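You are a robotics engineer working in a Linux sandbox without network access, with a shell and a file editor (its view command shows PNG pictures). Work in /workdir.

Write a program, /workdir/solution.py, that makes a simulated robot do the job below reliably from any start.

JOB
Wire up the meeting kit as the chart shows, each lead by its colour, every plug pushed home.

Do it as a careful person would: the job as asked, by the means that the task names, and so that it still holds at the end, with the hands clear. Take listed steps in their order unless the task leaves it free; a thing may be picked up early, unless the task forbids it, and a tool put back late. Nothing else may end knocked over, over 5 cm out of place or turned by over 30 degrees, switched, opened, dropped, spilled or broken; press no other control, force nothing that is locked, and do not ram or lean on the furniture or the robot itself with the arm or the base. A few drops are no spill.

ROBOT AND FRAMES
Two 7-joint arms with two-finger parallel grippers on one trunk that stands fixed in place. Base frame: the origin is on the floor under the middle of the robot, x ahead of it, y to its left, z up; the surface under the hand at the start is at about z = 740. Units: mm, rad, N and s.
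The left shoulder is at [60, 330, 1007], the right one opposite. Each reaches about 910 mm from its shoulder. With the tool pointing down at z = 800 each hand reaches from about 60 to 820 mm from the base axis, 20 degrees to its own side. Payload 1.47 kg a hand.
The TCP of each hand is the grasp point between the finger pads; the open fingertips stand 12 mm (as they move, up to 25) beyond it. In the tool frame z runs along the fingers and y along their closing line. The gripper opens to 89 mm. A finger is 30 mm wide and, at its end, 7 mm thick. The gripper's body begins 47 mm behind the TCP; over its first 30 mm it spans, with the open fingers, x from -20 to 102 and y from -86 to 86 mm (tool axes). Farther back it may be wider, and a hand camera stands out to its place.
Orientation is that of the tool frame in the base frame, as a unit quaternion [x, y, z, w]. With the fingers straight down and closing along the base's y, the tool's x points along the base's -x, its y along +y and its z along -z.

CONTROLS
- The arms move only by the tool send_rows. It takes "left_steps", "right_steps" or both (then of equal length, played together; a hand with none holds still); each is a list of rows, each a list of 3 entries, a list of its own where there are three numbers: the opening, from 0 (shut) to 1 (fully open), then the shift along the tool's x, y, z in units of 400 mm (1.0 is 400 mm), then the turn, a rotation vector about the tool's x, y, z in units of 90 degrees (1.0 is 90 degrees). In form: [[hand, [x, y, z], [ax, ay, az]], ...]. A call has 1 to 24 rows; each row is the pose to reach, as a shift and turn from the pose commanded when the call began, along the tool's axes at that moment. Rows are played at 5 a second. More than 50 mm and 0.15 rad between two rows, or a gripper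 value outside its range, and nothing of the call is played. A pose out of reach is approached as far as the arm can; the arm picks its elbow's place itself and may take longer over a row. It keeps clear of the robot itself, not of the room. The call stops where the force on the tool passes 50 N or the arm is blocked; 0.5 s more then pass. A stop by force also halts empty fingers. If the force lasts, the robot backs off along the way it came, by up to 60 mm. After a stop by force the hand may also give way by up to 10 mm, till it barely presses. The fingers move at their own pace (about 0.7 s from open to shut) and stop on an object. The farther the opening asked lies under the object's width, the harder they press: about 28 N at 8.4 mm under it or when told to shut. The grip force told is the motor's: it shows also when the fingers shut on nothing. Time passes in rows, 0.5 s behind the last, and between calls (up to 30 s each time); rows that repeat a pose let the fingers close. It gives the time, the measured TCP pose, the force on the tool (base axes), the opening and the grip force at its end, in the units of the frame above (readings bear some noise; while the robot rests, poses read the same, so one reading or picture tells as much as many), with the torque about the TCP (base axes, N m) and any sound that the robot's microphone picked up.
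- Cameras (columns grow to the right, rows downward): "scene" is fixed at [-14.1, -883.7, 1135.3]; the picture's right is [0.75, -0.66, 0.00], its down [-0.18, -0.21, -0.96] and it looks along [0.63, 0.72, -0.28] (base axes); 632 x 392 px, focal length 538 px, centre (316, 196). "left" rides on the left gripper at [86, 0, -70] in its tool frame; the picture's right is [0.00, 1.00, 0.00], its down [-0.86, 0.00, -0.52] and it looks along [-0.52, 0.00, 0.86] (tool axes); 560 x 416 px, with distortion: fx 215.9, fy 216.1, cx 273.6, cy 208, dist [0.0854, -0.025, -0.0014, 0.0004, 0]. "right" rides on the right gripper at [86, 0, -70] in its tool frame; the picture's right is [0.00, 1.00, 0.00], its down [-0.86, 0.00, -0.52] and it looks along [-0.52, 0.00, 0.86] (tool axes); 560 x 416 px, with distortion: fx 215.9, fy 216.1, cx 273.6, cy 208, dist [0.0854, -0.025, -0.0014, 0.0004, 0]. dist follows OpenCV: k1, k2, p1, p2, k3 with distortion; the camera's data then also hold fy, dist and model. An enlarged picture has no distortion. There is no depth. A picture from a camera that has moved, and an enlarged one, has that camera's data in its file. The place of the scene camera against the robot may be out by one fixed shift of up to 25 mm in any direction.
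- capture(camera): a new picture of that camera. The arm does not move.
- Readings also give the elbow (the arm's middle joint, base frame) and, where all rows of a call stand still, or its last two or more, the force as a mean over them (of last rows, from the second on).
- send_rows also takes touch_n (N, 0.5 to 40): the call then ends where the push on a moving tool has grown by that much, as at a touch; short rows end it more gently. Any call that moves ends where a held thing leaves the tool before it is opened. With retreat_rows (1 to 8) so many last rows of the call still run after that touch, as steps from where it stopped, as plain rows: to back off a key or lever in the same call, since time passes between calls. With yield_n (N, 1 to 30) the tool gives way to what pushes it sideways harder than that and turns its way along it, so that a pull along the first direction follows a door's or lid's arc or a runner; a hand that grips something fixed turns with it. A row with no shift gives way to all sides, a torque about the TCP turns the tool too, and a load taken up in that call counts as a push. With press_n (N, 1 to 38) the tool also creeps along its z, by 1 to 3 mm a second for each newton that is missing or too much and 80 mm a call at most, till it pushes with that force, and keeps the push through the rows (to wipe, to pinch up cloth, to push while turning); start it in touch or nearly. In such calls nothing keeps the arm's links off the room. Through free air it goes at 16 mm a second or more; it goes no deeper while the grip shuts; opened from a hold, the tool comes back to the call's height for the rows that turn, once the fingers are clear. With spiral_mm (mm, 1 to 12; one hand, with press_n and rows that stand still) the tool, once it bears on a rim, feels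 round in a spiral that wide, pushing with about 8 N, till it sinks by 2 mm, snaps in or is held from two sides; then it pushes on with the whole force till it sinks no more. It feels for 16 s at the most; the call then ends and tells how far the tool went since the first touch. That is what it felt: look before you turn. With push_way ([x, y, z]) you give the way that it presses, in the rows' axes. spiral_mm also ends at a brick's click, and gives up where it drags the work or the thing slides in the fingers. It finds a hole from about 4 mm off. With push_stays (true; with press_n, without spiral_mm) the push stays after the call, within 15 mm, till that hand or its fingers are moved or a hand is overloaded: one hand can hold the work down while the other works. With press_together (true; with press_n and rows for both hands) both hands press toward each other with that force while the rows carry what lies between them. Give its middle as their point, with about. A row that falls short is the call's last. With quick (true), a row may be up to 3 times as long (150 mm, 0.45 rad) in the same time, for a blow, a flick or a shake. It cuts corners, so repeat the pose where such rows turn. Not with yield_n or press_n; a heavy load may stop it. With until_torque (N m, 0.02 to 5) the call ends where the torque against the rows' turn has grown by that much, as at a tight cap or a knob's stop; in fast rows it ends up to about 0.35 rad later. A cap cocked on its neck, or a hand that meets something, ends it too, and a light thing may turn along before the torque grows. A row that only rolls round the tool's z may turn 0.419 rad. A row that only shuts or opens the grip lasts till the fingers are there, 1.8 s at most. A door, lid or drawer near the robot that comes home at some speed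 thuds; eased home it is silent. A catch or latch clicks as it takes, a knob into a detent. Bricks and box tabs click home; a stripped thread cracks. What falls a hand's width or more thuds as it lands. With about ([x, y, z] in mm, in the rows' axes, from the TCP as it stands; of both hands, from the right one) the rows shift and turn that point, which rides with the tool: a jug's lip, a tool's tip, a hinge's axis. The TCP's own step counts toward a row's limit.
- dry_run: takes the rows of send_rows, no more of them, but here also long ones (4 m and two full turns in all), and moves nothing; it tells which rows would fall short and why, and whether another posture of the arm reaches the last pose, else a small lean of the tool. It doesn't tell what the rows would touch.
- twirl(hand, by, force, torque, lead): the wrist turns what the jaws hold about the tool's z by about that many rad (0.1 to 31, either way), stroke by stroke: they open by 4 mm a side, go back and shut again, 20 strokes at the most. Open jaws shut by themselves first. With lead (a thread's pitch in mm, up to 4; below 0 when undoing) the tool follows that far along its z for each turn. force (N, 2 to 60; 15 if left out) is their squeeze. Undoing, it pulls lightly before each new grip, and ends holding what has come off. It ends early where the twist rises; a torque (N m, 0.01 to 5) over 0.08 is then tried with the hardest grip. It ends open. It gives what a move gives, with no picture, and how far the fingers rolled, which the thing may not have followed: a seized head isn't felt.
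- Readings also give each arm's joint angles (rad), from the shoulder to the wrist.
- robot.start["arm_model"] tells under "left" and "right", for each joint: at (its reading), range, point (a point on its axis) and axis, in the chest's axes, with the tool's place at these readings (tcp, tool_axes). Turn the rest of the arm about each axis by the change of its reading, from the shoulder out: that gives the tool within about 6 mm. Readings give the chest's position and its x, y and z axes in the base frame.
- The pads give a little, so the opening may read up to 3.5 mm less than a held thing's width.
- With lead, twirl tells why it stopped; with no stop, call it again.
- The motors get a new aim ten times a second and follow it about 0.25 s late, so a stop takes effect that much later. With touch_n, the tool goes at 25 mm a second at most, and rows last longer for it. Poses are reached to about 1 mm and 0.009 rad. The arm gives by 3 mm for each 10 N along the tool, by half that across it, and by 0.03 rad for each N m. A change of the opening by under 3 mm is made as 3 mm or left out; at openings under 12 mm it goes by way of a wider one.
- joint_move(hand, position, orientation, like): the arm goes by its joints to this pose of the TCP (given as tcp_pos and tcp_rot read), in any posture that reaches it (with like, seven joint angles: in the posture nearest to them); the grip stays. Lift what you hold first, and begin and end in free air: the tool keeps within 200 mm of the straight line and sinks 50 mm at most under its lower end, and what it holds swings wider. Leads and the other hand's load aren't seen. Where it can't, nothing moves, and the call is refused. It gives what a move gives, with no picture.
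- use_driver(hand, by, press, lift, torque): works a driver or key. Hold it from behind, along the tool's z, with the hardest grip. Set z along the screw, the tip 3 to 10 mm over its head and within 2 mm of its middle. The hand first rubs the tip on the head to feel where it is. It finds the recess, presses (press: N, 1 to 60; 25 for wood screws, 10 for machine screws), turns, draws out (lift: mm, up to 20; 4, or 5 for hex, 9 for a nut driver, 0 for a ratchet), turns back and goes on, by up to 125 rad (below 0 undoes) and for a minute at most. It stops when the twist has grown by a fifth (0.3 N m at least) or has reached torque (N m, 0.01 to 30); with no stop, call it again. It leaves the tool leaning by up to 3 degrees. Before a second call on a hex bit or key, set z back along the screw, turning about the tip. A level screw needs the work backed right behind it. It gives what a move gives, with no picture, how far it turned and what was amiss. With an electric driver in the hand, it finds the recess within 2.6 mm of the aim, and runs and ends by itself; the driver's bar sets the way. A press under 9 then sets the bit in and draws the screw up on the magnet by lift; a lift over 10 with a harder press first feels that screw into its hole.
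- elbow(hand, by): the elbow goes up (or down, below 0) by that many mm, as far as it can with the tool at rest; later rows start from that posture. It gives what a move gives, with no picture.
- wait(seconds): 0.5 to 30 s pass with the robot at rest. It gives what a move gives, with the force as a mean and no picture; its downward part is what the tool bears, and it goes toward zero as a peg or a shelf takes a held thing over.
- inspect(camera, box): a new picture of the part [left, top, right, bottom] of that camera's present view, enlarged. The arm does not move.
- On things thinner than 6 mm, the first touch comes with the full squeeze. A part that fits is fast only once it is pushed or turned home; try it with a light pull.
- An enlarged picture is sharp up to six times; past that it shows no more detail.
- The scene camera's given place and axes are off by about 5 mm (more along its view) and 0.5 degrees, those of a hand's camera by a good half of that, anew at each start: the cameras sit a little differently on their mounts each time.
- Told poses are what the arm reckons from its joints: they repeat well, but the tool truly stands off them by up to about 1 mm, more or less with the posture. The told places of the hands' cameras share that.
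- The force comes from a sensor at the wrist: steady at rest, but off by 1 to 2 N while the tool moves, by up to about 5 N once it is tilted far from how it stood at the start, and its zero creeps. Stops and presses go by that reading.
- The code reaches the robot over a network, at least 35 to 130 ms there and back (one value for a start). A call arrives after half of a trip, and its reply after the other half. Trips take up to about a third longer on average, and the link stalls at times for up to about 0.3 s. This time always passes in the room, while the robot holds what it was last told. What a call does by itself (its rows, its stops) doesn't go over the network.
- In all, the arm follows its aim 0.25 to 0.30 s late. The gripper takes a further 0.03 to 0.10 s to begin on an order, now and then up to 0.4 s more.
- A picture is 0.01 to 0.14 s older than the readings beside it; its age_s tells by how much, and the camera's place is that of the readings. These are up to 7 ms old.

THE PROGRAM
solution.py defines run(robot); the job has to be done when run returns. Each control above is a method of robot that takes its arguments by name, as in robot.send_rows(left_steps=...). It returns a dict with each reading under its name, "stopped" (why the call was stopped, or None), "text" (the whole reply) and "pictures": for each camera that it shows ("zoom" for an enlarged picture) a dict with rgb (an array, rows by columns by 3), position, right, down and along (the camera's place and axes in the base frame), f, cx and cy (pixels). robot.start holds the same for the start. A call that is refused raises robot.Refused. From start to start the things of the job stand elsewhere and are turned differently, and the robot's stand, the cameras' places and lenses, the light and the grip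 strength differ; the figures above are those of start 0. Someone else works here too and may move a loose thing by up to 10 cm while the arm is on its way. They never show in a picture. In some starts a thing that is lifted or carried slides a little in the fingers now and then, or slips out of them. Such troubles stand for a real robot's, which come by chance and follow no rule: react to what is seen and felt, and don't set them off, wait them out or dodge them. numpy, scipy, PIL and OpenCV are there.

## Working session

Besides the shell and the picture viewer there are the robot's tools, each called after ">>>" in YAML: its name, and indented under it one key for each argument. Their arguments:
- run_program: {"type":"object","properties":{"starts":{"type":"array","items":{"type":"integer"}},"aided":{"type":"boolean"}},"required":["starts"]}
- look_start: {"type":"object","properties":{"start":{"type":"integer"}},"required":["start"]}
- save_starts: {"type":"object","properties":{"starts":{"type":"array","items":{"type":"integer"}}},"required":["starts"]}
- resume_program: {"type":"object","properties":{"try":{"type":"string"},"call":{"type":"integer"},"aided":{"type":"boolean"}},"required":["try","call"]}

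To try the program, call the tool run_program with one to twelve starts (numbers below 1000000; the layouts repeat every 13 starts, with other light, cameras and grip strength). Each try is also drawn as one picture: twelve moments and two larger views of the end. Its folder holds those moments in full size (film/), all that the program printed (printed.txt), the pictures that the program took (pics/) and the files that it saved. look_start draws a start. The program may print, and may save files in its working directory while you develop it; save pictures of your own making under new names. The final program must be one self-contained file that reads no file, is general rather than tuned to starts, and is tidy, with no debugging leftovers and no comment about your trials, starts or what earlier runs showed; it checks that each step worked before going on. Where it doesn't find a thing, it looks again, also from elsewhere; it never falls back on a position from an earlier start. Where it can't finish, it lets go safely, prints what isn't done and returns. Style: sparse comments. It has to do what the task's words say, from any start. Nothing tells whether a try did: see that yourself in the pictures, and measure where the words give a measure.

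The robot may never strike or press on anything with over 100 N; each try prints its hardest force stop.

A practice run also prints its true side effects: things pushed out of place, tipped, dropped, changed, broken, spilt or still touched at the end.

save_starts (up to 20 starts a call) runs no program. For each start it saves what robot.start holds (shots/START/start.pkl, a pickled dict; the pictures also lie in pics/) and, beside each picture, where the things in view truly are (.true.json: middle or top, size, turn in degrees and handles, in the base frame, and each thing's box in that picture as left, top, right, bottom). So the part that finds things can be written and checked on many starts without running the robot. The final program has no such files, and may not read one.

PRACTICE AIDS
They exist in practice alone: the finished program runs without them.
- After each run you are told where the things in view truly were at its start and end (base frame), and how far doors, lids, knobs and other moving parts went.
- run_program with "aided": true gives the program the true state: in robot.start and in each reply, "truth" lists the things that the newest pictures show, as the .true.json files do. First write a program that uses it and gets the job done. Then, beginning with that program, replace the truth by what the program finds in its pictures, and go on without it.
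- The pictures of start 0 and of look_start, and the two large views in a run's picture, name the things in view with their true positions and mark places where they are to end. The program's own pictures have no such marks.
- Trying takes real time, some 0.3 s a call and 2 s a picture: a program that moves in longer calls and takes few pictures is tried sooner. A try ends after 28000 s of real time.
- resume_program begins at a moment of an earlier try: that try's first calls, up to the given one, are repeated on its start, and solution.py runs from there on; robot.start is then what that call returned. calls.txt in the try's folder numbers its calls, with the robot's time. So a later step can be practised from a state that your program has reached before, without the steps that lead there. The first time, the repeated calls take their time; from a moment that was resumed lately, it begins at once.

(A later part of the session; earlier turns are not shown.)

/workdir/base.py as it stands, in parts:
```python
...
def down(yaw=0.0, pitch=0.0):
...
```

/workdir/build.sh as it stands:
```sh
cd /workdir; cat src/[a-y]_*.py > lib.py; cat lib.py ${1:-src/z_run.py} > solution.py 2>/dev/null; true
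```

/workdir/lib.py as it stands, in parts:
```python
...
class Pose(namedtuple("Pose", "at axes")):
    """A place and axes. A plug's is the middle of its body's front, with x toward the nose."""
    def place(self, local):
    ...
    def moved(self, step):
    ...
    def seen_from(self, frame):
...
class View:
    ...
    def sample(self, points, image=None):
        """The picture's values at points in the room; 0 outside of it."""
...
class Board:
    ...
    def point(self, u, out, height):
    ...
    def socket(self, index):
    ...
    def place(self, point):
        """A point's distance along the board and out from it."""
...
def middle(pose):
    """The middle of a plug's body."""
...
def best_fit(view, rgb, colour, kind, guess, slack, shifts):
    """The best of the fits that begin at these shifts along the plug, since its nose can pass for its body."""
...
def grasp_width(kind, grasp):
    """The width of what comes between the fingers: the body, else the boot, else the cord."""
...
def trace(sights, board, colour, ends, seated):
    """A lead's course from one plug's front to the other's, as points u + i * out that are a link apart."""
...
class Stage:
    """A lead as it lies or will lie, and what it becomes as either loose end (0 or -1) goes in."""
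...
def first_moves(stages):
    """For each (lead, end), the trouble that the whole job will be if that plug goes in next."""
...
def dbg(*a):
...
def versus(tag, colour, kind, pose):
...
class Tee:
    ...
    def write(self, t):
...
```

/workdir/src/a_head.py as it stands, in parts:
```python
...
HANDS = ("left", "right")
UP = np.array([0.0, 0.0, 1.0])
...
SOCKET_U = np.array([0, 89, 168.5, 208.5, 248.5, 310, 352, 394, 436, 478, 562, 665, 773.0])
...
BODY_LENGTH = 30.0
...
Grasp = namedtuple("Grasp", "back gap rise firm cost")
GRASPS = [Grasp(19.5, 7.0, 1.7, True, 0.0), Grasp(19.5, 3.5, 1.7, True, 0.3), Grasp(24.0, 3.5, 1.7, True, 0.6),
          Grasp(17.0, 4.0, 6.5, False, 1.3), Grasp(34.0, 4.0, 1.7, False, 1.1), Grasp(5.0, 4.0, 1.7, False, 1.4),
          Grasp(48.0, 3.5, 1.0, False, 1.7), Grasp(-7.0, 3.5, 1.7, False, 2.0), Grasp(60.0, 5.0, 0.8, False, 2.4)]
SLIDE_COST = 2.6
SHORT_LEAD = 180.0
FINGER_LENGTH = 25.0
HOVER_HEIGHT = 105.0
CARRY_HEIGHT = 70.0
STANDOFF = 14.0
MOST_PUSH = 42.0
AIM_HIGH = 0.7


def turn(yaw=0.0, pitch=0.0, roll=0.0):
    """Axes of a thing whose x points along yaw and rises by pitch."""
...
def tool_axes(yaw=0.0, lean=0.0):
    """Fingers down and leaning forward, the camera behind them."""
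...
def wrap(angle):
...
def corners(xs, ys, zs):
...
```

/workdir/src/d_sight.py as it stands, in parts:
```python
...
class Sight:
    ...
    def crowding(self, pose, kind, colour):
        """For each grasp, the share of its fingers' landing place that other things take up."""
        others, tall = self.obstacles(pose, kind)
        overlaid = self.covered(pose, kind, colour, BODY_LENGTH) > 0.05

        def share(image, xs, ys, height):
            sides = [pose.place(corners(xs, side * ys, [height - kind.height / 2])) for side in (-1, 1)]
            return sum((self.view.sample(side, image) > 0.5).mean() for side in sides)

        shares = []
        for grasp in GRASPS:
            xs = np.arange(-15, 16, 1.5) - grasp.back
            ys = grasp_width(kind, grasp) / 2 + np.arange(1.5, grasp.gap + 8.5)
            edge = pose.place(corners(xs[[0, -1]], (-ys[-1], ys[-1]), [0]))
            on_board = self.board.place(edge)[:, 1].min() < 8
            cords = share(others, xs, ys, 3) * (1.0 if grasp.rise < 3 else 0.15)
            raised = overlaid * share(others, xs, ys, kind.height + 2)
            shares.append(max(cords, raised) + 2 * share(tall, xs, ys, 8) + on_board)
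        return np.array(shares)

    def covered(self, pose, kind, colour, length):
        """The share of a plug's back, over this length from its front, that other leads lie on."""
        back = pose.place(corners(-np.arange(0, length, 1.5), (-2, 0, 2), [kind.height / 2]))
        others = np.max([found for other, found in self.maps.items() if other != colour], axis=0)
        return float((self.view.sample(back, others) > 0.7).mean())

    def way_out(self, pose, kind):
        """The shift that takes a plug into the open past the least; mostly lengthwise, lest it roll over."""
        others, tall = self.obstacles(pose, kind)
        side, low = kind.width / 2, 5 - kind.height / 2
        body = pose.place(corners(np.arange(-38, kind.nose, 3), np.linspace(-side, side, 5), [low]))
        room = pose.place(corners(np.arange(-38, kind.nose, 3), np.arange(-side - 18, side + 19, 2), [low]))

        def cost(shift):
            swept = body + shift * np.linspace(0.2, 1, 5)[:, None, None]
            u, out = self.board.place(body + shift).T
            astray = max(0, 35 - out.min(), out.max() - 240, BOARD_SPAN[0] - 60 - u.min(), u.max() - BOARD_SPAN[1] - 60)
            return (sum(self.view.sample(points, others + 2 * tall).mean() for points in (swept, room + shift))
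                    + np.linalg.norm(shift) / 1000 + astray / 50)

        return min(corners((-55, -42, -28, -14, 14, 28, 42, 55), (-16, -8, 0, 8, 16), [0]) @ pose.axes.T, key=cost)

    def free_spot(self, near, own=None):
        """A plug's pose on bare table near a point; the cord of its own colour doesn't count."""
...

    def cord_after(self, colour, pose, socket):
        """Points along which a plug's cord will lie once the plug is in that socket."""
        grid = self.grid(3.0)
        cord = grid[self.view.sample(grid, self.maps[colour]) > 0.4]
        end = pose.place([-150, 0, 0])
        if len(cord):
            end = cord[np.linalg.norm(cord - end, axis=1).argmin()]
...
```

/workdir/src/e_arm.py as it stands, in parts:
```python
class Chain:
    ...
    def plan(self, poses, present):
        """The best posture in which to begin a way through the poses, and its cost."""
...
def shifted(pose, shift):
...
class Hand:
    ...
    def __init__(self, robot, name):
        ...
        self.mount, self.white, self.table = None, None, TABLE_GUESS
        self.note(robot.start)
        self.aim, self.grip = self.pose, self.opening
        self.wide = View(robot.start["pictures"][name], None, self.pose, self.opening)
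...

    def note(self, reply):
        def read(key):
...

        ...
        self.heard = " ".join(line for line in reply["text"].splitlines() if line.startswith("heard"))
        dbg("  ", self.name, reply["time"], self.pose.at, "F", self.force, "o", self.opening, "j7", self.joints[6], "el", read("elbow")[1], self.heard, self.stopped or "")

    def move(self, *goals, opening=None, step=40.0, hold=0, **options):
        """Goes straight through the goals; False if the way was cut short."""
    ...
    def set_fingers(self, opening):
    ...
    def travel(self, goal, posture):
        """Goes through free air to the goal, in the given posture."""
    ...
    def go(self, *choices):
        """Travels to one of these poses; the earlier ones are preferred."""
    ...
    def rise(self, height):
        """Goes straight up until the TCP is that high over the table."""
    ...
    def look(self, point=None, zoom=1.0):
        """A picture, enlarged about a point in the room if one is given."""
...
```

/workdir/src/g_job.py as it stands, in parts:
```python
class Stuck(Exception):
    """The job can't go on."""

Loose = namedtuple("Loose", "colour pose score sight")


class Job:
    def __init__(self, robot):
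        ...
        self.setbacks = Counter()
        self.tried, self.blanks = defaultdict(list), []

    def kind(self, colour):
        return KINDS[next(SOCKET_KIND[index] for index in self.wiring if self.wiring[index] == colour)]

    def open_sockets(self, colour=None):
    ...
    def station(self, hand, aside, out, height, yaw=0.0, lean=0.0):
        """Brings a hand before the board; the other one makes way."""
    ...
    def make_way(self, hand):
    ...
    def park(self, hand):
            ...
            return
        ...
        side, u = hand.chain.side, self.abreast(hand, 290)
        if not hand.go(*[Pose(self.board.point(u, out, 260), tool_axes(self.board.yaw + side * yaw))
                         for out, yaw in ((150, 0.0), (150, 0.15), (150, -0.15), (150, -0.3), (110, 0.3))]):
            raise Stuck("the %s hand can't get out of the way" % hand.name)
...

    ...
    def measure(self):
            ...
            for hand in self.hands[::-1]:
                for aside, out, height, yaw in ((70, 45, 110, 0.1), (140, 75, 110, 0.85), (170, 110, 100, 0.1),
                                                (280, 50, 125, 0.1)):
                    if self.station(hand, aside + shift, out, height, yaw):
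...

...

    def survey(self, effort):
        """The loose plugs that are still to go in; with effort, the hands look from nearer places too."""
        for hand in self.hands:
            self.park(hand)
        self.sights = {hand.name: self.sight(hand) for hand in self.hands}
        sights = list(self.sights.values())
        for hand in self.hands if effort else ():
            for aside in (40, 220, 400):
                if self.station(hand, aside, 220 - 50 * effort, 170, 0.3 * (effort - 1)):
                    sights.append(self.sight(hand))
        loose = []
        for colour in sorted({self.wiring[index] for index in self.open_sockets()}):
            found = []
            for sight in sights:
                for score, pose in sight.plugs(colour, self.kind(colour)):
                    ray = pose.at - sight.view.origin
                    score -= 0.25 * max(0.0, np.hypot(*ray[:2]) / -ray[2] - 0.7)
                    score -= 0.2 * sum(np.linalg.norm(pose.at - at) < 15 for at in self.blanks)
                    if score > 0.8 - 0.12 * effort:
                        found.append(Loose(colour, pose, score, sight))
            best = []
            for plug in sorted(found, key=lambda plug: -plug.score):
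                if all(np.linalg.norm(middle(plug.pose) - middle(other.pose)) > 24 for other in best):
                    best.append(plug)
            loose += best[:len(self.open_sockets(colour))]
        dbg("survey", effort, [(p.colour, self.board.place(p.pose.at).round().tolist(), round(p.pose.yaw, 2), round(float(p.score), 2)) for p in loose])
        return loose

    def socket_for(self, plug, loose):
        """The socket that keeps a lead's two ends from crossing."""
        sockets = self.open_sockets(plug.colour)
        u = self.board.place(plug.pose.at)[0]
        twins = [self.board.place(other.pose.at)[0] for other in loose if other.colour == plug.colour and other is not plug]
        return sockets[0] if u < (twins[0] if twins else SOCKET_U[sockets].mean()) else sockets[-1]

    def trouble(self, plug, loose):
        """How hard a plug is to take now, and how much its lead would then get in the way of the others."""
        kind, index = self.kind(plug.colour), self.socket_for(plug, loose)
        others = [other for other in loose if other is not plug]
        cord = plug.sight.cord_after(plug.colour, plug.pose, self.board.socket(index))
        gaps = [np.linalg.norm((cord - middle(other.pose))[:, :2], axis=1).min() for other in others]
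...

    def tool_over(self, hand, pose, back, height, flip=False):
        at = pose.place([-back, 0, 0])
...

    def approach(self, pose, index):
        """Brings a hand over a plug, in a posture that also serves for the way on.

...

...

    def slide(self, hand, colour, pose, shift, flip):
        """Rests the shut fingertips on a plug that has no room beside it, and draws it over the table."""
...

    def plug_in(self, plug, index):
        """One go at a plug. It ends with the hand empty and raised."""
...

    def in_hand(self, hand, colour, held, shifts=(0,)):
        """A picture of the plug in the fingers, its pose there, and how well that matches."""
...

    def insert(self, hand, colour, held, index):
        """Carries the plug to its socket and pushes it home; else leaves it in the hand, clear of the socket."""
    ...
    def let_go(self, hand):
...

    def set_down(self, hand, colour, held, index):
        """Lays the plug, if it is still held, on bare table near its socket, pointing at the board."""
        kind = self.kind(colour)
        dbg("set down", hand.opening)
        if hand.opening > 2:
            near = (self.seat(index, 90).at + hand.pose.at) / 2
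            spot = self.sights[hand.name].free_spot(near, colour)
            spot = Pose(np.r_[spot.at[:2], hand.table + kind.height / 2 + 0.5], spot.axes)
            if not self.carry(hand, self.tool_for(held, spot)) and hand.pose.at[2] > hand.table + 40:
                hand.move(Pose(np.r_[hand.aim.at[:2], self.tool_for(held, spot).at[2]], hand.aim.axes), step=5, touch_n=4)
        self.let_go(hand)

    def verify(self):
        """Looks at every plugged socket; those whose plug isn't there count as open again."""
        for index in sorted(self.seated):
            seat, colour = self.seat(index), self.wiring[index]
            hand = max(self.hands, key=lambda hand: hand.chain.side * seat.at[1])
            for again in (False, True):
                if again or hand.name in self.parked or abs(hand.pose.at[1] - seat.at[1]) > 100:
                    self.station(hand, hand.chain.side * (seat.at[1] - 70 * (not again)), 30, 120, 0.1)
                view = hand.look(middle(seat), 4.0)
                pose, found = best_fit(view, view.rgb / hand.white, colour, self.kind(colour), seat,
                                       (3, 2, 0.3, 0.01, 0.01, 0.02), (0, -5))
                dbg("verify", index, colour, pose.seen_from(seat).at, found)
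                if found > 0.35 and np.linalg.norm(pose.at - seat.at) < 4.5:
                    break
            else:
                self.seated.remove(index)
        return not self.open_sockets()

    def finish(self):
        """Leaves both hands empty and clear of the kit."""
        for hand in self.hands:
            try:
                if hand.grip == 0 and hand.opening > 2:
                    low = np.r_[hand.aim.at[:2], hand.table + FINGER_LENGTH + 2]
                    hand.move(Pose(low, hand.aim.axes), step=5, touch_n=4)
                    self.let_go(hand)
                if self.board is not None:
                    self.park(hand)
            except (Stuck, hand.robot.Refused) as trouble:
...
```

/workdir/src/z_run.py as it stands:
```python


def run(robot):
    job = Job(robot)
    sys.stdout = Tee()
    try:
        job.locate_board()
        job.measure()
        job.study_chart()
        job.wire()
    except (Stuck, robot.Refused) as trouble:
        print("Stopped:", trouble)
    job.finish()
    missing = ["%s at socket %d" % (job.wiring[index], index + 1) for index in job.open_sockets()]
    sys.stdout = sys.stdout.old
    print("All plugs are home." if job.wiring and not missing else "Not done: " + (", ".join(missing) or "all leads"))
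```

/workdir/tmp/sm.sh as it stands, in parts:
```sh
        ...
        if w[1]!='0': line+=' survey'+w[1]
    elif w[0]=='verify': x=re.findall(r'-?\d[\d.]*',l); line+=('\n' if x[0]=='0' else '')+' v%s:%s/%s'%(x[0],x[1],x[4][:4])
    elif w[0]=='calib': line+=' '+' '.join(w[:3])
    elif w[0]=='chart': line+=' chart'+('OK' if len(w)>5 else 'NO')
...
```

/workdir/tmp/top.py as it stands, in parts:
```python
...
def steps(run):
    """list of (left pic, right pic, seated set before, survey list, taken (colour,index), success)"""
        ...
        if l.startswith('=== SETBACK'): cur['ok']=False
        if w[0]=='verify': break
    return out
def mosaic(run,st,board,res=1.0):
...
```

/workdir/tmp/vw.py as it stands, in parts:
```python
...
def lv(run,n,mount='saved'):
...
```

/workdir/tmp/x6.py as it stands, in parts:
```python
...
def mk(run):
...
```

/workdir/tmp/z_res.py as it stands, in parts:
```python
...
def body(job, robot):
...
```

```bash
cd /workdir; cp -r src tmp/src_016; python3 - <<'EOF'
import re
def sub(path, old, new, count=1):
    s=open(path).read()
    assert s.count(old)>=1, (path, old)
    if count==1: assert s.count(old)==1, (path, old)
    open(path,'w').write(s.replace(old,new))
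def between(path, a, b, new):
    s=open(path).read()
    i=s.index(a); j=s.index(b,i) if b else len(s)
    open(path,'w').write(s[:i]+new+s[j:])

H='src/a_head.py'
sub(H,'SLIDE_COST = 2.6\nSHORT_LEAD = 180.0\n','CORD_GRASP = Grasp(60.0, 6.0, 0.8, False, 2.8)\nSLIDE_COST = 2.6\n')
sub(H,'Grasp(-7.0, 3.5, 1.7, False, 2.0), Grasp(60.0, 5.0, 0.8, False, 2.4)]','Grasp(-7.0, 3.5, 1.7, False, 2.0)]')

S='src/d_sight.py'
sub(S,'overlaid = self.covered(pose, kind, colour, BODY_LENGTH) > 0.05','overlaid = self.covered(pose, kind, colour)')
between(S,'    def covered(','    def way_out(','''    def covered(self, pose, kind, colour):
        """Whether another lead lies on a plug's body."""
        across = np.linspace(-1, 1, 5) * (kind.width / 2 - 2.5)
        back = pose.place(corners(np.arange(2 - BODY_LENGTH, -1, 1.5), across, [kind.height / 2]))
        others = np.max([found for other, found in self.maps.items() if other != colour], axis=0)
        return (self.view.sample(back, others) > 0.7).sum() > 3

    def tail(self, pose, colour):
        """How much of a lead's colour runs on behind a plug's body."""
        behind = pose.place(corners(-np.arange(3, 26, 2.0) - BODY_LENGTH, np.arange(-4, 5), [-2]))
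        return self.view.sample(behind, self.maps[colour]).reshape(-1, 9).max(1).mean()

    def cord_at(self, guess, colour):
        """The pose of the straight piece of cord that lies nearest to a guess, or None."""
        poses = [guess.moved(np.array([0, aside, 0, 0, 0, yaw]))
                 for aside in np.arange(-10, 10.1) for yaw in np.arange(-0.6, 0.61, 0.1)]
        piece = corners(np.arange(-15, 16, 3), (-1, 0, 1), [0])
        shares = self.view.sample(np.array([pose.place(piece) for pose in poses]), self.maps[colour]).mean(1)
        return poses[shares.argmax()] if shares.max() > 0.6 else None

''')
between(S,'\n    def cord_after(',None,'')

A='src/e_arm.py'
sub(A,'''        self.note(robot.start)
''','''        self.popped = False
        self.note(robot.start)
''')
sub(A,'''        dbg("  ", self.name''','''        self.popped = self.popped or "pop" in self.heard
        dbg("  ", self.name''')

J='src/g_job.py'
sub(J,'''Loose = namedtuple("Loose", "colour pose score sight")
''','''class Snagged(Exception):
    """The carried plug's cord is caught."""


Loose = namedtuple("Loose", "colour pose score sight")
''')
sub(J,'''        self.tried, self.blanks = defaultdict(list), []

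    def kind''','''        self.tried, self.blanks = defaultdict(list), []
        self.leads = {}

    def kind''')
sub(J,'''        if not hand.go(*[Pose(self.board.point(u, out, 260), tool_axes(self.board.yaw + side * yaw))
                         for out, yaw in ((150, 0.0), (150, 0.15), (150, -0.15), (150, -0.3), (110, 0.3))]):''',
'''        if not hand.go(*[Pose(self.board.point(u, out, 280), tool_axes(self.board.yaw + side * yaw, -0.1))
                         for out, yaw in ((170, 0.3), (170, 0.15), (150, 0.0), (150, -0.3), (110, 0.3))]):''')
sub(J,'''                for aside, out, height, yaw in ((70, 45, 110, 0.1), (140, 75, 110, 0.85), (170, 110, 100, 0.1),
                                                (280, 50, 125, 0.1)):''',
'''                end = max(hand.chain.side * self.board.socket(index)[1] for index in (0, -1))
                for aside, out, height, yaw in ((70, 45, 110, 0.1), (140, 75, 110, 0.85), (170, 110, 100, 0.1),
                                                (280, 50, 125, 0.1), (end, 65, 110, 0.1)):''')
between(J,'    def survey(','    def tool_over(','''    def survey(self, effort):
        """The loose plugs that are still to go in, and the sights; with effort, from nearer places too."""
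        for hand in self.hands:
            self.park(hand)
        self.sights = {hand.name: self.sight(hand) for hand in self.hands}
        sights = list(self.sights.values())
        for hand in self.hands if effort else ():
            for aside in (40, 220, 400):
                if self.station(hand, aside, 220 - 50 * effort, 170, 0.3 * (effort - 1)):
                    sights.append(self.sight(hand))
        loose = []
        for colour in sorted({self.wiring[index] for index in self.open_sockets()}):
            found = []
            for sight in sights:
                for score, pose in sight.plugs(colour, self.kind(colour)):
                    ray = pose.at - sight.view.origin
                    score -= 0.25 * max(0.0, np.hypot(*ray[:2]) / -ray[2] - 0.7)
                    score -= 0.2 * sum(np.linalg.norm(pose.at - at) < 15 for at in self.blanks)
                    if score > 0.8 - 0.12 * effort:
                        found.append(Loose(colour, pose, score, sight))
            best = []
            for plug in sorted(found, key=lambda plug: -plug.score):
                if all(np.linalg.norm(middle(plug.pose) - middle(other.pose)) > 24 for other in best):
                    best.append(plug)
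            loose += best[:len(self.open_sockets(colour))]
        dbg("survey", effort, [(p.colour, self.board.place(p.pose.at).round().tolist(), round(p.pose.yaw, 2), round(float(p.score), 2)) for p in loose])
        return loose, sights

    def assign(self, loose):
        """A socket for each loose plug, such that no lead's ends cross."""
        def along(plug):
            return self.board.place(plug.pose.at)[0]

        plugs = {}
        for colour in {plug.colour for plug in loose}:
            ends, sockets = sorted((plug for plug in loose if plug.colour == colour), key=along), self.open_sockets(colour)
            if len(ends) < len(sockets) and along(ends[0]) > SOCKET_U[sockets].mean():
                sockets = sockets[1:]
            plugs.update(zip(sockets, ends))
        return plugs

    def next_socket(self, plugs, sights):
        """The socket to fill now, so that the leads get least in one another's way to the end."""
        stages, pairs = [], []
        for colour in sorted(set(self.wiring.values())):
            pair = [index for index in sorted(self.wiring) if self.wiring[index] == colour]
            ends = [plugs[index].pose if index in plugs else self.seat(index) for index in pair]
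            lead = trace(sights, self.board, colour, ends, [index not in plugs for index in pair])
            self.leads.update({pair[0]: lead, pair[1]: lead[::-1]})
            stages.append(Stage(lead, frozenset(end for end in (0, -1) if pair[end] in plugs), SOCKET_U[pair]))
            pairs.append(pair)
        costs = {pairs[k][end]: cost for (k, end), cost in first_moves(stages).items()}
        dbg("costs", {k: round(float(c), 2) for k, c in costs.items()}, [len(s.lead) for s in stages])
        return min(costs, key=lambda index: costs[index] + max(0.0, 0.9 - plugs[index].score)
                   + 0.15 * self.setbacks[index] + 10 * (self.setbacks[index] >= MOST_SETBACKS))

    def wire(self):
        effort = 0
        for _ in range(90):
            if not self.open_sockets() or any(hand.popped for hand in self.hands):
                self.verify()
            if not self.open_sockets():
                return
            loose, sights = self.survey(effort)
            plugs = self.assign(loose)
            hopeless = all(self.setbacks[index] >= MOST_SETBACKS for index in plugs)
            if hopeless or not effort and len(plugs) < len(self.open_sockets()):
                effort += 1
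                if effort > 3:
                    raise Stuck("no plug is left that can be taken")
                continue
            effort = 0
            index = self.next_socket(plugs, sights)
            dbg("=== TAKE", plugs[index].colour, index)
            if self.plug_in(plugs[index], index):
                self.tried, self.blanks = defaultdict(list), []
            else:
                dbg("=== SETBACK", plugs[index].colour)
                self.setbacks[index] += 1

''')
sub(H,'MOST_PUSH = 42.0\n','MOST_PUSH = 42.0\nMOST_SETBACKS = 14\n')
between(J,'    def approach(','    def slide(','''    def approach(self, pose, goal, may_flip=True):
        """Brings a hand over a plug, in a posture that also serves for the way on to the goal.

        Returns the hand and whether it is turned round, so that it can only shift the plug.
        """
        hands = sorted(self.hands, key=lambda hand: -hand.chain.side * (pose.at[1] + goal.at[1]))
        for flip in (False, True)[:1 + may_flip]:
            for hand in hands:
                if min(hand.chain.side * pose.at[1], hand.chain.side * goal.at[1]) < -150 and hand is hands[1]:
                    continue
                last = goal.moved(np.array([-80.0 * flip, 0, 0, 0, 0, 0]))
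                way = [self.tool_over(hand, where, GRASPS[0].back, height, flip) for where, height in
                       ((pose, HOVER_HEIGHT), (pose, FINGER_LENGTH), (pose, CARRY_HEIGHT), (last, 48))]
                cost, posture = hand.chain.plan(way, hand.joints)
                dbg("plan", hand.name, flip, cost)
                if posture is not None:
                    self.make_way(hand)
                    if hand.travel(way[0], posture):
                        return hand, flip
        return None, False

    def close_look(self, hand, colour, guess, least):
        """The pose of the plug that lies near the guess or None, whether it lies flat, and the sight of it."""
        kind = self.kind(colour)
        sight = self.sight(hand, middle(guess), 3.0)

        def fit(start):
            return best_fit(sight.view, sight.rgb, colour, kind, start, (3, 3, 0.4, 0.03, 0.04, 0.15), (0, -5, -10, 5))

        seen = [(score, rough) for score, rough in sight.plugs(colour, kind)[:3] if score > 0.6]
        best = None
        for score, rough in seen:
            pose, found = fit(rough)
            turned = pose.moved(np.array([-BODY_LENGTH, 0, 0, 0, 0, np.pi]))
            if sight.tail(turned, colour) > sight.tail(pose, colour):
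                pose, found = fit(turned)
            dbg("close", score, found, pose.seen_from(guess).at, pose.seen_from(guess).yaw, pose.pitch)
            found -= np.linalg.norm(middle(pose) - middle(guess)) / 400
            if found > least:
                best, least = pose, found
        flat = best is not None
        if not flat and seen and seen[0][0] > 0.9:
            best = seen[0][1]
        if best is None:
            return None, False, sight
        return Pose(np.r_[best.at[:2], hand.table + kind.height / 2], turn(best.yaw)), flat, sight

    def pick(self, hand, colour, pose, grasp, flip):
        """Closes the fingers on the plug; False, with the hand raised again, if they hold nothing."""
        kind = self.kind(colour)
        under = pose.at[2] - kind.height / 2 - hand.table
        low = self.tool_over(hand, pose, grasp.back, under + FINGER_LENGTH + grasp.rise, flip)
        opening = grasp_width(kind, grasp) + 2 * grasp.gap
        hand.move(shifted(low, 55 * UP), opening=opening, step=15, hold=2)
        if not hand.move(low, step=3, hold=1, touch_n=3.5):
            hand.move(shifted(hand.pose, 0.8 * UP))
        if hand.pose.at[2] - low.at[2] + grasp.rise < 8:
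            hand.set_fingers(0)
            dbg("width", hand.opening - kind.width)
            if hand.opening > 2:
                return True
            hand.set_fingers(opening)
        hand.rise(HOVER_HEIGHT)
        return False

''')
between(J,'    def plug_in(','    def in_hand(','''    def draw_out(self, index):
        """Takes a lead by its cord, behind what lies on it, and draws its plug out from under that."""
        colour, lead = self.wiring[index], self.leads[index]
        others = np.concatenate([other for k, other in self.leads.items() if self.wiring[k] != colour])
        room = np.minimum(abs(lead[:, None] - others).min(1), 30)
        k = max(range(6, min(15, len(lead) // 2)), key=lambda k: room[k - 1:k + 2].min() - 1.5 * k, default=6)
        ahead, spot, behind, goal = (self.board.point(node.real, node.imag, 2) for node in lead[[k - 1, k, k + 1, k + 7]])
        guess = Pose(spot, turn(np.arctan2(*(ahead - behind)[1::-1])))
        front = guess.moved(np.array([GRASPS[0].back, 0, 0, 0, 0, 0]))
        hand, flip = self.approach(front, shifted(front, goal - spot))
        cord = hand and self.sight(hand, spot, 3.0).cord_at(guess, colour)
        dbg("draw", k, room[k - 1:k + 2], goal - spot, cord and cord.seen_from(guess).at)
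        if cord is None:
            return
        plug = Pose(np.r_[cord.place([CORD_GRASP.back, 0, 0])[:2], hand.table + self.kind(colour).height / 2], cord.axes)
        if self.pick(hand, colour, plug, CORD_GRASP, flip):
            lifted = shifted(hand.aim, 4 * UP)
            hand.move(lifted, shifted(lifted, goal - spot), step=5, touch_n=5)
            self.let_go(hand)

    def plug_in(self, plug, index):
        """One go at a plug. It ends with the hand empty and raised."""
        colour, kind, pose = plug.colour, self.kind(plug.colour), plug.pose
        for _ in range(4):
            guess = pose
            hand, flip = self.approach(guess, self.seat(index, 10))
            if hand is None:
                return False
            pose, flat, sight = self.close_look(hand, colour, guess, max(0.3, 0.5 - 0.04 * self.setbacks[index]))
            if pose is None:
                self.blanks.append(guess.at)
                return False
            if np.linalg.norm(pose.at - guess.at) < 20 and abs(wrap(pose.yaw - guess.yaw)) < 0.2:
                break
        else:
            pose, flat = guess, False
        versus("hover", colour, kind, pose)

        covered = sight.covered(pose, kind, colour)
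        costs = {grasp: grasp.cost + 6 * np.sqrt(share) + 3 * covered
                 for grasp, share in zip(GRASPS, sight.crowding(pose, kind, colour))}
        costs["draw"] = CORD_GRASP.cost
        if flat and not covered:
            costs["slide"] = SLIDE_COST
        tried = Counter(way for at, way in self.tried[colour] if np.linalg.norm(at - pose.at) < 20)
        way = min(costs, key=lambda way: costs[way] + 3 * tried[way])
        self.tried[colour].append((pose.at, way))
        dbg("grasp", GRASPS.index(way) if way in GRASPS else way, np.array(list(costs.values())))
        if not flat:
            dbg("ROUGH")
        if covered:
            dbg("COVERED")
        if way == "draw":
            self.draw_out(index)
        elif way == "slide":
            self.slide(hand, colour, pose, plug.sight.way_out(pose, kind), flip)
        elif self.pick(hand, colour, pose, way, flip):
            firm = way.firm and flat and not (flip or covered) and abs(hand.opening - kind.width) < 0.65
            if self.deliver(hand, index, pose, flip, firm):
                self.seated.add(index)
                return self.check(hand, index)
        return False

    def deliver(self, hand, index, pose, flip, firm):
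        """Plugs in what was taken at this pose, or else lays it down, and lets go."""
        colour, taken = self.wiring[index], hand.aim
        held = Pose(pose.seen_from(hand.pose).at * [1, 0, 1], tool_axes(np.pi * flip).T)
        home = False
        try:
            home = firm and self.insert(hand, colour, held, index)
            if not home and hand.opening > 2:
                self.set_down(hand, colour, held, index)
        except Snagged:
            dbg("SNAG")
            self.tried[colour] += [(pose.at, grasp) for grasp in GRASPS]
            hand.move(Pose(np.r_[taken.at[:2], hand.aim.at[2]], taken.axes), taken, step=5, touch_n=5)
        self.let_go(hand)
        return home

    def tool_for(self, held, pose):
        """The tool's pose that puts the held plug at this pose."""
        axes = pose.axes @ held.axes.T
        return Pose(pose.at - axes @ held.at, axes)

    def carry(self, hand, goal):
        """Takes the held plug over the other leads to the goal; False if it is lost or meets something there."""
        width = hand.opening
        high = [Pose(np.r_[pose.at[:2], hand.table + CARRY_HEIGHT], pose.axes) for pose in (hand.aim, goal)]
        arrived = hand.move(*high, step=5, touch_n=5)
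        if not arrived and hand.opening > 2:
            raise Snagged
        return arrived and hand.move(goal, step=5, touch_n=5) and abs(hand.opening - width) < 1.5

''')
between(J,'    def set_down(','    def finish(','''    def set_down(self, hand, colour, held, index):
        """Lays the plug on bare table near its socket, pointing at the board."""
        dbg("set down", hand.opening)
        near = (self.seat(index, 90).at + hand.pose.at) / 2
        spot = self.sights[hand.name].free_spot(near, colour)
        spot = Pose(np.r_[spot.at[:2], hand.table + self.kind(colour).height / 2 + 0.5], spot.axes)
        self.carry(hand, self.tool_for(held, spot))

    def check(self, hand, index):
        """Looks at a plugged socket. If the plug isn't home, the socket counts as open again."""
        seat, colour = self.seat(index), self.wiring[index]
        for aside in (None, -70, 0, 40):
            if aside is not None:
                self.station(hand, hand.chain.side * (seat.at[1] + aside), 30, 120, 0.1)
            elif hand.name in self.parked or abs(hand.pose.at[1] - seat.at[1]) > 100:
                continue
            view = hand.look(middle(seat), 4.0)
            pose, found = best_fit(view, view.rgb / hand.white, colour, self.kind(colour), seat,
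                                   (3, 2, 0.3, 0.01, 0.01, 0.02), (0, -5, -10))
            dbg("verify", index, colour, pose.seen_from(seat).at, found)
            if found > 0.33 and np.linalg.norm(pose.at - seat.at) < 2.5:
                return True
        self.seated.remove(index)
        if found > 0.33 and abs(pose.seen_from(seat).at[1]) < 2:
            self.take_out(index, self.seat(index, -pose.seen_from(seat).at[0]))
        return False

    def take_out(self, index, pose):
        """Pulls a plug that sticks in its socket without being home, and lays it down."""
        colour = self.wiring[index]
        dbg("TAKE OUT")
        hand, _ = self.approach(pose, self.seat(index, 90), may_flip=False)
        if hand and self.pick(hand, colour, pose, GRASPS[1], False):
            way = -(self.kind(colour).nose + STANDOFF) * self.board.inward
            hand.move(shifted(hand.aim, way), step=2)
            self.deliver(hand, index, shifted(pose, way), False, False)

    def verify(self):
        for hand in self.hands:
            hand.popped = False
        for index in sorted(self.seated):
            self.check(max(self.hands, key=lambda hand: hand.chain.side * self.board.socket(index)[1]), index)

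''')
EOF
bash build.sh; python3 -c "import solution"; grep -n "BOARD_SPAN\[0\] - 90" src/*
```

```text
src/d_sight.py:29:        u, out = np.meshgrid(np.arange(BOARD_SPAN[0] - 90, BOARD_SPAN[1] + 140, 2.0), np.arange(8, 276, 2.0))
```

```bash
cd /workdir; python3 - <<'EOF'
s=open('src/g_job.py').read()
s=s.replace('''        ahead, spot, behind, goal = (self.board.point(node.real, node.imag, 2) for node in lead[[k - 1, k, k + 1, k + 7]])
''','''        nodes = lead.take([k - 1, k, k + 1, k + 7], mode="clip")
        ahead, spot, behind, goal = self.board.point(nodes.real, nodes.imag, np.full(4, 2))
''')
open('src/g_job.py','w').write(s)
EOF
bash build.sh; cd tmp; cat > x17.py <<'EOF'
from top import *
from x6 import mk
import types,time
run=sys.argv[1]; job=mk(run); job.blanks=[]; job.leads={}; job.parked=set(HANDS)
for st in steps(run)[:12]:
    job.seated=st['seated']; vs=[lv(run,n) for n in st['pics']]
    job.hands=[types.SimpleNamespace(name=v.hand,white=v.white,look=lambda p,z,v=v:v) for v in vs]
    t=time.time(); loose,sights=job.survey(0); plugs=job.assign(loose); t1=time.time()
    print(st['take'],job.next_socket(plugs,sights),len(plugs),len(job.open_sockets()),round(t1-t,1),round(time.time()-t1,1))
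EOF
python3 x17.py 016_start4 | grep -v ^survey
```

```text
costs {8: 3.88, 10: 2.56, 3: 2.73, 5: 1.93, 7: 1.48, 12: 1.53, 9: 2.6, 11: 1.5, 0: 3.3, 6: 1.49, 1: 1.48, 2: 1.5} [31, 50, 67, 49, 65, 31]
('green', 12) 7 12 12 0.5 0.6
costs {8: 3.88, 10: 2.55, 3: 2.8, 5: 1.97, 7: 1.51, 9: 2.6, 11: 1.63, 0: 3.41, 6: 1.51, 1: 1.51, 2: 1.53} [31, 50, 67, 49, 65, 31]
('yellow', 1) 6 11 11 0.4 0.3
costs {8: 3.95, 10: 2.6, 3: 3.08, 5: 1.99, 7: 1.55, 9: 2.65, 11: 1.76, 0: 3.6, 6: 1.55, 2: 1.55} [31, 50, 67, 49, 65, 31]
('yellow', 2) 2 10 10 0.4 0.4
costs {8: 4.01, 10: 2.64, 3: 1.85, 5: 1.96, 7: 1.58, 9: 2.69, 11: 1.78, 0: 3.57, 6: 1.58} [31, 50, 67, 49, 65, 30]
('blue', 3) 6 9 9 0.4 0.3
costs {8: 4.17, 10: 2.79, 5: 3.77, 7: 1.71, 9: 2.84, 11: 1.87, 0: 2.28, 6: 1.71} [31, 49, 67, 49, 65, 30]
('red', 0) 7 8 8 0.4 0.2
costs {8: 4.2, 10: 2.8, 5: 3.83, 7: 1.7, 9: 2.84, 11: 1.83, 6: 1.71} [31, 49, 67, 49, 66, 30]
('orange', 9) 7 7 7 0.4 0.2
costs {8: 4.15, 10: 3.13, 5: 3.75, 7: 1.6, 11: 2.89, 6: 1.6} [31, 49, 67, 49, 66, 30]
('orange', 11) 7 6 6 0.4 0.2
costs {8: 2.79, 10: 4.64, 5: 2.53, 7: 0.35, 6: 0.36} [31, 49, 67, 48, 66, 30]
('black', 8) 7 5 5 0.4 0.2
costs {10: 2.76, 5: 4.51, 7: 2.32, 6: 2.25} [31, 49, 67, 48, 66, 30]
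('black', 10) 6 4 4 0.3 0.2
costs {5: 4.63, 7: 2.45, 6: 2.36} [30, 49, 67, 48, 66, 30]
('green', 7) 6 3 3 0.3 0.2
costs {5: 4.77, 7: 2.67, 6: 2.58} [32, 49, 67, 48, 66, 30]
('red', 6) 6 3 3 0.3 0.2
costs {5: 2.45, 7: 2.5} [32, 49, 67, 48, 66, 30]
('blue', 5) 5 2 2 0.2 0.2
```

>>> run_program:
  starts: [108,112]

```text
start 108: the program ran to its end; ended at 568 s after 384 calls; force stops 0; side effects: none; picture: runs/017_start108/film.png
truly, at the start (base frame, mm): red lead middle [389.0, 200.0, 734.0]; red plug middle [502.0, 391.0, 746.0], turned -87.0 degrees; red plug middle [520.0, 21.0, 746.0], turned -88.0 degrees; blue lead middle [469.0, 220.0, 743.0]; blue plug middle [587.0, 328.0, 747.0], turned -100.0 degrees; blue plug middle [541.0, 77.0, 747.0], turned -100.0 degrees; yellow lead middle [498.0, 175.0, 742.0]; yellow plug middle [547.0, 259.0, 747.0], turned -77.0 degrees; yellow plug middle [580.0, 123.0, 747.0], turned -77.0 degrees; green lead middle [425.0, -247.0, 742.0]; green plug middle [590.0, -88.0, 746.0], turned -98.0 degrees; green plug middle [512.0, -450.0, 746.0], turned -100.0 degrees; orange lead middle [431.0, -189.0, 745.0]; orange plug middle [476.0, -30.0, 746.0], turned -68.0 degrees; orange plug middle [561.0, -290.0, 746.0], turned -77.0 degrees; black lead middle [519.0, -250.0, 742.0]
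truly, at the end (base frame, mm): red lead middle [504.0, 174.0, 749.0]; red plug middle [635.0, 355.0, 768.0], turned -90.0 degrees; red plug middle [635.0, 2.0, 768.0], turned -90.0 degrees; blue lead middle [525.0, 101.0, 752.0]; blue plug middle [636.0, 146.0, 768.0], turned -90.0 degrees; blue plug middle [636.0, 44.0, 768.0], turned -90.0 degrees; yellow lead middle [561.0, 226.0, 760.0]; yellow plug middle [636.0, 265.0, 768.0], turned -91.0 degrees; yellow plug middle [636.0, 186.0, 768.0], turned -90.0 degrees; green lead middle [512.0, -228.0, 749.0]; green plug middle [637.0, -40.0, 768.0], turned -90.0 degrees; green plug middle [637.0, -420.0, 768.0], turned -90.0 degrees; orange lead middle [530.0, -219.0, 754.0]; orange plug middle [634.0, -124.0, 768.0], turned -90.0 degrees; orange plug middle [634.0, -312.0, 768.0], turned -89.0 degrees; black lead middle [566.0, -145.0, 760.0]
   left 0.0 [ 402.1  229.6 1034. ] F [0. 0. 0.] o 88.8 j7 -2.737 el 388.8  
   right 0.0 [ 438.  -149.  1050.8] F [0. 0. 0.] o 88.8 j7 -2.47 el -398.8  
All plugs are home.

start 112: the program ran to its end; ended at 829 s after 493 calls; force stops 0; side effects: none; picture: runs/017_start112/film.png
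truly, at the start (base frame, mm): red lead middle [511.0, 164.0, 743.0]; red plug middle [649.0, 341.0, 746.0], turned -90.0 degrees; red plug middle [617.0, -27.0, 746.0], turned -98.0 degrees; blue lead middle [504.0, 142.0, 744.0]; blue plug middle [598.0, 277.0, 747.0], turned -82.0 degrees; blue plug middle [605.0, 25.0, 747.0], turned -86.0 degrees; yellow lead middle [512.0, 155.0, 742.0]; yellow plug middle [592.0, 200.0, 747.0], turned -113.0 degrees; yellow plug middle [558.0, 63.0, 747.0], turned -113.0 degrees; green lead middle [503.0, -318.0, 743.0]; green plug middle [628.0, -143.0, 746.0], turned -97.0 degrees; green plug middle [611.0, -513.0, 746.0], turned -95.0 degrees; orange lead middle [473.0, -310.0, 743.0]; orange plug middle [567.0, -183.0, 746.0], turned -89.0 degrees; orange plug middle [570.0, -437.0, 746.0], turned -90.0 degrees; black lead middle [578.0, -372.0, 742.0]
truly, at the end (base frame, mm): red lead middle [554.0, 127.0, 749.0]; red plug middle [685.0, 305.0, 768.0], turned -90.0 degrees; red plug middle [685.0, -48.0, 768.0], turned -90.0 degrees; blue lead middle [577.0, 54.0, 752.0]; blue plug middle [686.0, 96.0, 768.0], turned -90.0 degrees; blue plug middle [686.0, -6.0, 768.0], turned -90.0 degrees; yellow lead middle [611.0, 175.0, 761.0]; yellow plug middle [686.0, 215.0, 768.0], turned -90.0 degrees; yellow plug middle [686.0, 136.0, 768.0], turned -90.0 degrees; green lead middle [565.0, -285.0, 750.0]; green plug middle [687.0, -90.0, 768.0], turned -90.0 degrees; green plug middle [687.0, -470.0, 768.0], turned -90.0 degrees; orange lead middle [578.0, -269.0, 753.0]; orange plug middle [684.0, -174.0, 768.0], turned -90.0 degrees; orange plug middle [684.0, -362.0, 768.0], turned -90.0 degrees; black lead middle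 [616.0, -195.0, 762.0]
   left 0.0 [ 442.1  136.5 1006.4] F [0. 0. 0.] o 88.8 j7 -2.642 el 336.8  
   right 0.0 [ 432.9 -230.4 1068.9] F [0. 0. 0.] o 88.8 j7 -2.34 el -501.1  
All plugs are home.
```

```bash
cd /workdir; bash tmp/sm.sh 017_start108 017_start112 | cut -c1-240; cd tmp; python3 top.py 017_start112 20
```

```text
## 017_start108
 board [656. 352. 768.] 0.0 0.734 STOP touch left 740.56 STOP touch left 740.46 table left 740.51 STOP touch right 740.16 STOP touch right 740.249 table right 740.204 calib 46 0.15 chartOK
  82.6 red 6 L p16 c1.20/0.67 g0 w0.3 h-1.21/0.81 h0.4/0.74 o(-0.88,-0.29,0.91) <snap -14.8> v6:-0.34/0.99
 122.0 green 7 R p22 c1.23/0.76 g0 w-0.2 h0.27/0.84 h-0.15/0.72 o(-0.14,0.07,0.89) <snap -14.4> v7:0.2/1.0
 159.8 yellow 1 L p28 c1.25/1.0 g0 w-0.2 h-0.59/0.77 h0.39/0.78 o(-0.5,-0.23,0.95) <snap -11.6> v1:-0./0.97
 196.6 yellow 2 L p34 c1.24/0.94 g0 w0.2 h-0.51/0.79 h0.69/0.49 o(-0.32,-0.42,0.92) <snap -19.6> v2:0.22/0.98
 236.3 blue 5 L p40 c1.12/1.0 g0 w0.2 h0.07/0.65 h0.26/0.79 o(-0.48,-0.32,0.94) <snap -9.5> v5:-0.7/0.96
 273.5 blue 3 L p46 c1.24/0.99 g0 w0.2 h-1./0.75 h-0.43/0.79 o(-0.28,-0.56,0.94) <snap -11.2> v3:-0.27/0.98
 317.1 orange 11 R p52 c1.24/0.84 g0 w0.0 h-0.46/0.73 h-0.29/0.61 o(-0.63,-0.83,0.96) <snap -13.9> v11:-0.07/1.0
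 351.3 black 8 R p58 c1.13/0.79 g0 w0.1 h-0.49/0.27 h-0.17/0.31 o(0.06,-0.08,0.94) <snap -14.5> v8:-0.04/0.65
 389.5 black 10 R p64 c1.24/0.87 g0 w-0.3 h-0.83/0.24 h-0.67/0.29 o(-0.53,-0.54,0.94) <snap -14.1> v10:-0.39/0.72
 423.4 orange 9 R p70 c1.25/0.97 g0 w-0.4 h-0.66/0.80 h0.09/0.73 o(-0.29,-0.22,0.95) <snap -19.7> v9:-0.1/0.91
 465.8 green 12 R p76 c1.21/0.80 g0 w-0.2 h-0.58/0.77 h-0.31/0.87 o(-0.65,-0.92,0.90) <snap -13.6> v12:-1./0.96
 506.5 red 0 L p82 c1.20/0.95 g0 w-0.1 h-0.52/0.61 h0.24/0.81 o(-0.61,-0.13,0.92) <snap -13.7>
 v0:-0.35/1.0
 v0:-0.16/1.0 v1:0.17/0.98 v2:0.01/0.98 v3:-0.1/0.92 v5:-0.26/1.0 v6:-0.3/0.97 v7:0.13/1.0 v8:-0.32/0.49 v9:0.37/0.92 v10:0.82/0.51 v11:-0.13/0.99 v12:-0.03/0.87 end 567.5
## 017_start112
 board [696. 304. 768.] 0.0 0.805 STOP touch left 740.357 STOP touch left 740.369 table left 740.363 STOP touch right 740.457 STOP touch right 740.446 table right 740.451 calib 40 0.176 chartOK
  88.2 yellow 2 L p16 c1.25/0.97 g0 w-0.2 h-0.17/0.74 h0.3/0.77 o(0.33,-0.11,0.95) <snap -15.> v2:0.18/0.97
 130.3 red 6 R p22 c1.19/0.62 g0 w0.2 h-0.37/0.81 h0.92/0.70 o(0.29,-0.2,0.90) <snap -16.3> v6:-0.27/0.99 survey1
 195.1 yellow 1 L p36 c1.25/1.0 g0 w-0.2 h-0.1/0.75 h0.3/0.69 o(0.21,0.07,0.93) <snap -9.> v1:-0.26/1.0 survey1
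 269.7 blue 5 L p50 c1.11/1.0 g0 w-0.2 h-0.38/0.74 h0.53/0.79 o(0.7,0.09,0.93) <snap -12.2> v5:0.46/1.0 survey1
 341.8 blue 3 L p64 c1.21/0.99 g0 w-0.2 h-0.42/0.75 h-0.01/0.76 o(0.52,0.03,0.93) <snap -13.3> v3:0.13/1.0 survey1
 422.1 red 0 L p78 c1.15/1.0 g0 w-0.2 h-0.06/0.62 h0.31/0.71 o(0.34,-0.05,0.91) <snap -12.2>
 v0:-0.02/1.0 survey1
 502.5 orange 9 R p92 c1.25/0.84 g0 w-0.2 h0.14/0.74 h0.76/0.72 o(-0.22,-0.27,0.96) <snap -16.7> v9:0.33/1.0 survey1
 572.8 green 7 R p106 c1.24/0.82 g0 w0.0 h-0.21/0.81 h0./0.70 o(-0.2,-0.27,0.91) <snap -13.2> v7:-0.17/1.0 survey1
 644.8 black 8 R p120 c1.25/0.62 g0 w-0.2 h-0.15/0.27 h0.81/0.31 o(0.03,-0.09,0.94) <snap -9.6> v8:-0.9/0.71
 690.3 black 10 R p126 c1.24/0.87 g0 w-0.2 h-0.27/0.23 h0.34/0.32 o(-0.11,-0.01,0.95) <snap -8.7> v10:-0.02/0.73
 720.9 orange 11 R p132 c1.22/0.82 g0 w-0.2 h0.19/0.77 h1.35/0.72 o(-1.2,-0.11,0.96) <snap -16.7> v11:0.26/1.0
 757.5 green 12 R p138 c1.21/0.92 g0 w0.0 h-0.02/0.84 h0.87/0.71 o(-0.2,0.23,0.90) <snap -13.> v12:0.56/0.96
 v0:-0.19/0.97 v1:0.34/0.93 v2:0.39/0.97 v3:0.57/1.0 v5:-0.52/1.0 v6:-0.2/1.0 v7:-0.69/0.93 v8:-1.33/0.55 v9:-0.25/1.0 v10:0.02/0.52 v11:0.57/0.82 v12:0.4/0.94 end 829.4
```

View /workdir/tmp/x.png

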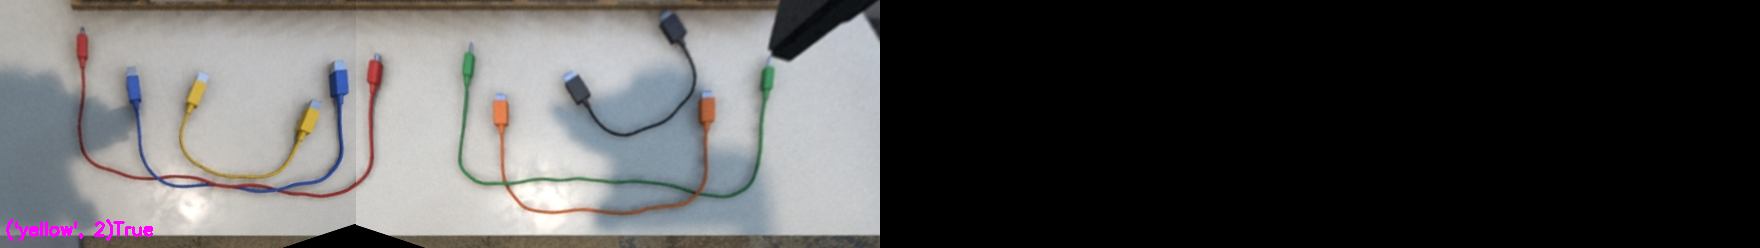

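```bash
cd /workdir; python3 - <<'EOF'
s=open('src/g_job.py').read()
s=s.replace("self.board.point(u, out, 280), tool_axes(self.board.yaw + side * yaw, -0.1))","self.board.point(u, out, 285), tool_axes(self.board.yaw + side * yaw, -0.05))")
s=s.replace("((170, 0.3), (170, 0.15), (150, 0.0),","((155, 0.3), (155, 0.15), (150, 0.0),")
open('src/g_job.py','w').write(s)
s=open('tmp/top.py').read()
s=s.replace("        if w[0]=='verify': break\n","")
open('tmp/top.py','w').write(s)
s=open('tmp/sm.sh').read()
s=s.replace("line+=('\\n' if x[0]=='0' else '')+' v","line+=' v")
open('tmp/sm.sh','w').write(s)
EOF
bash build.sh
```

```text
(no output)
```

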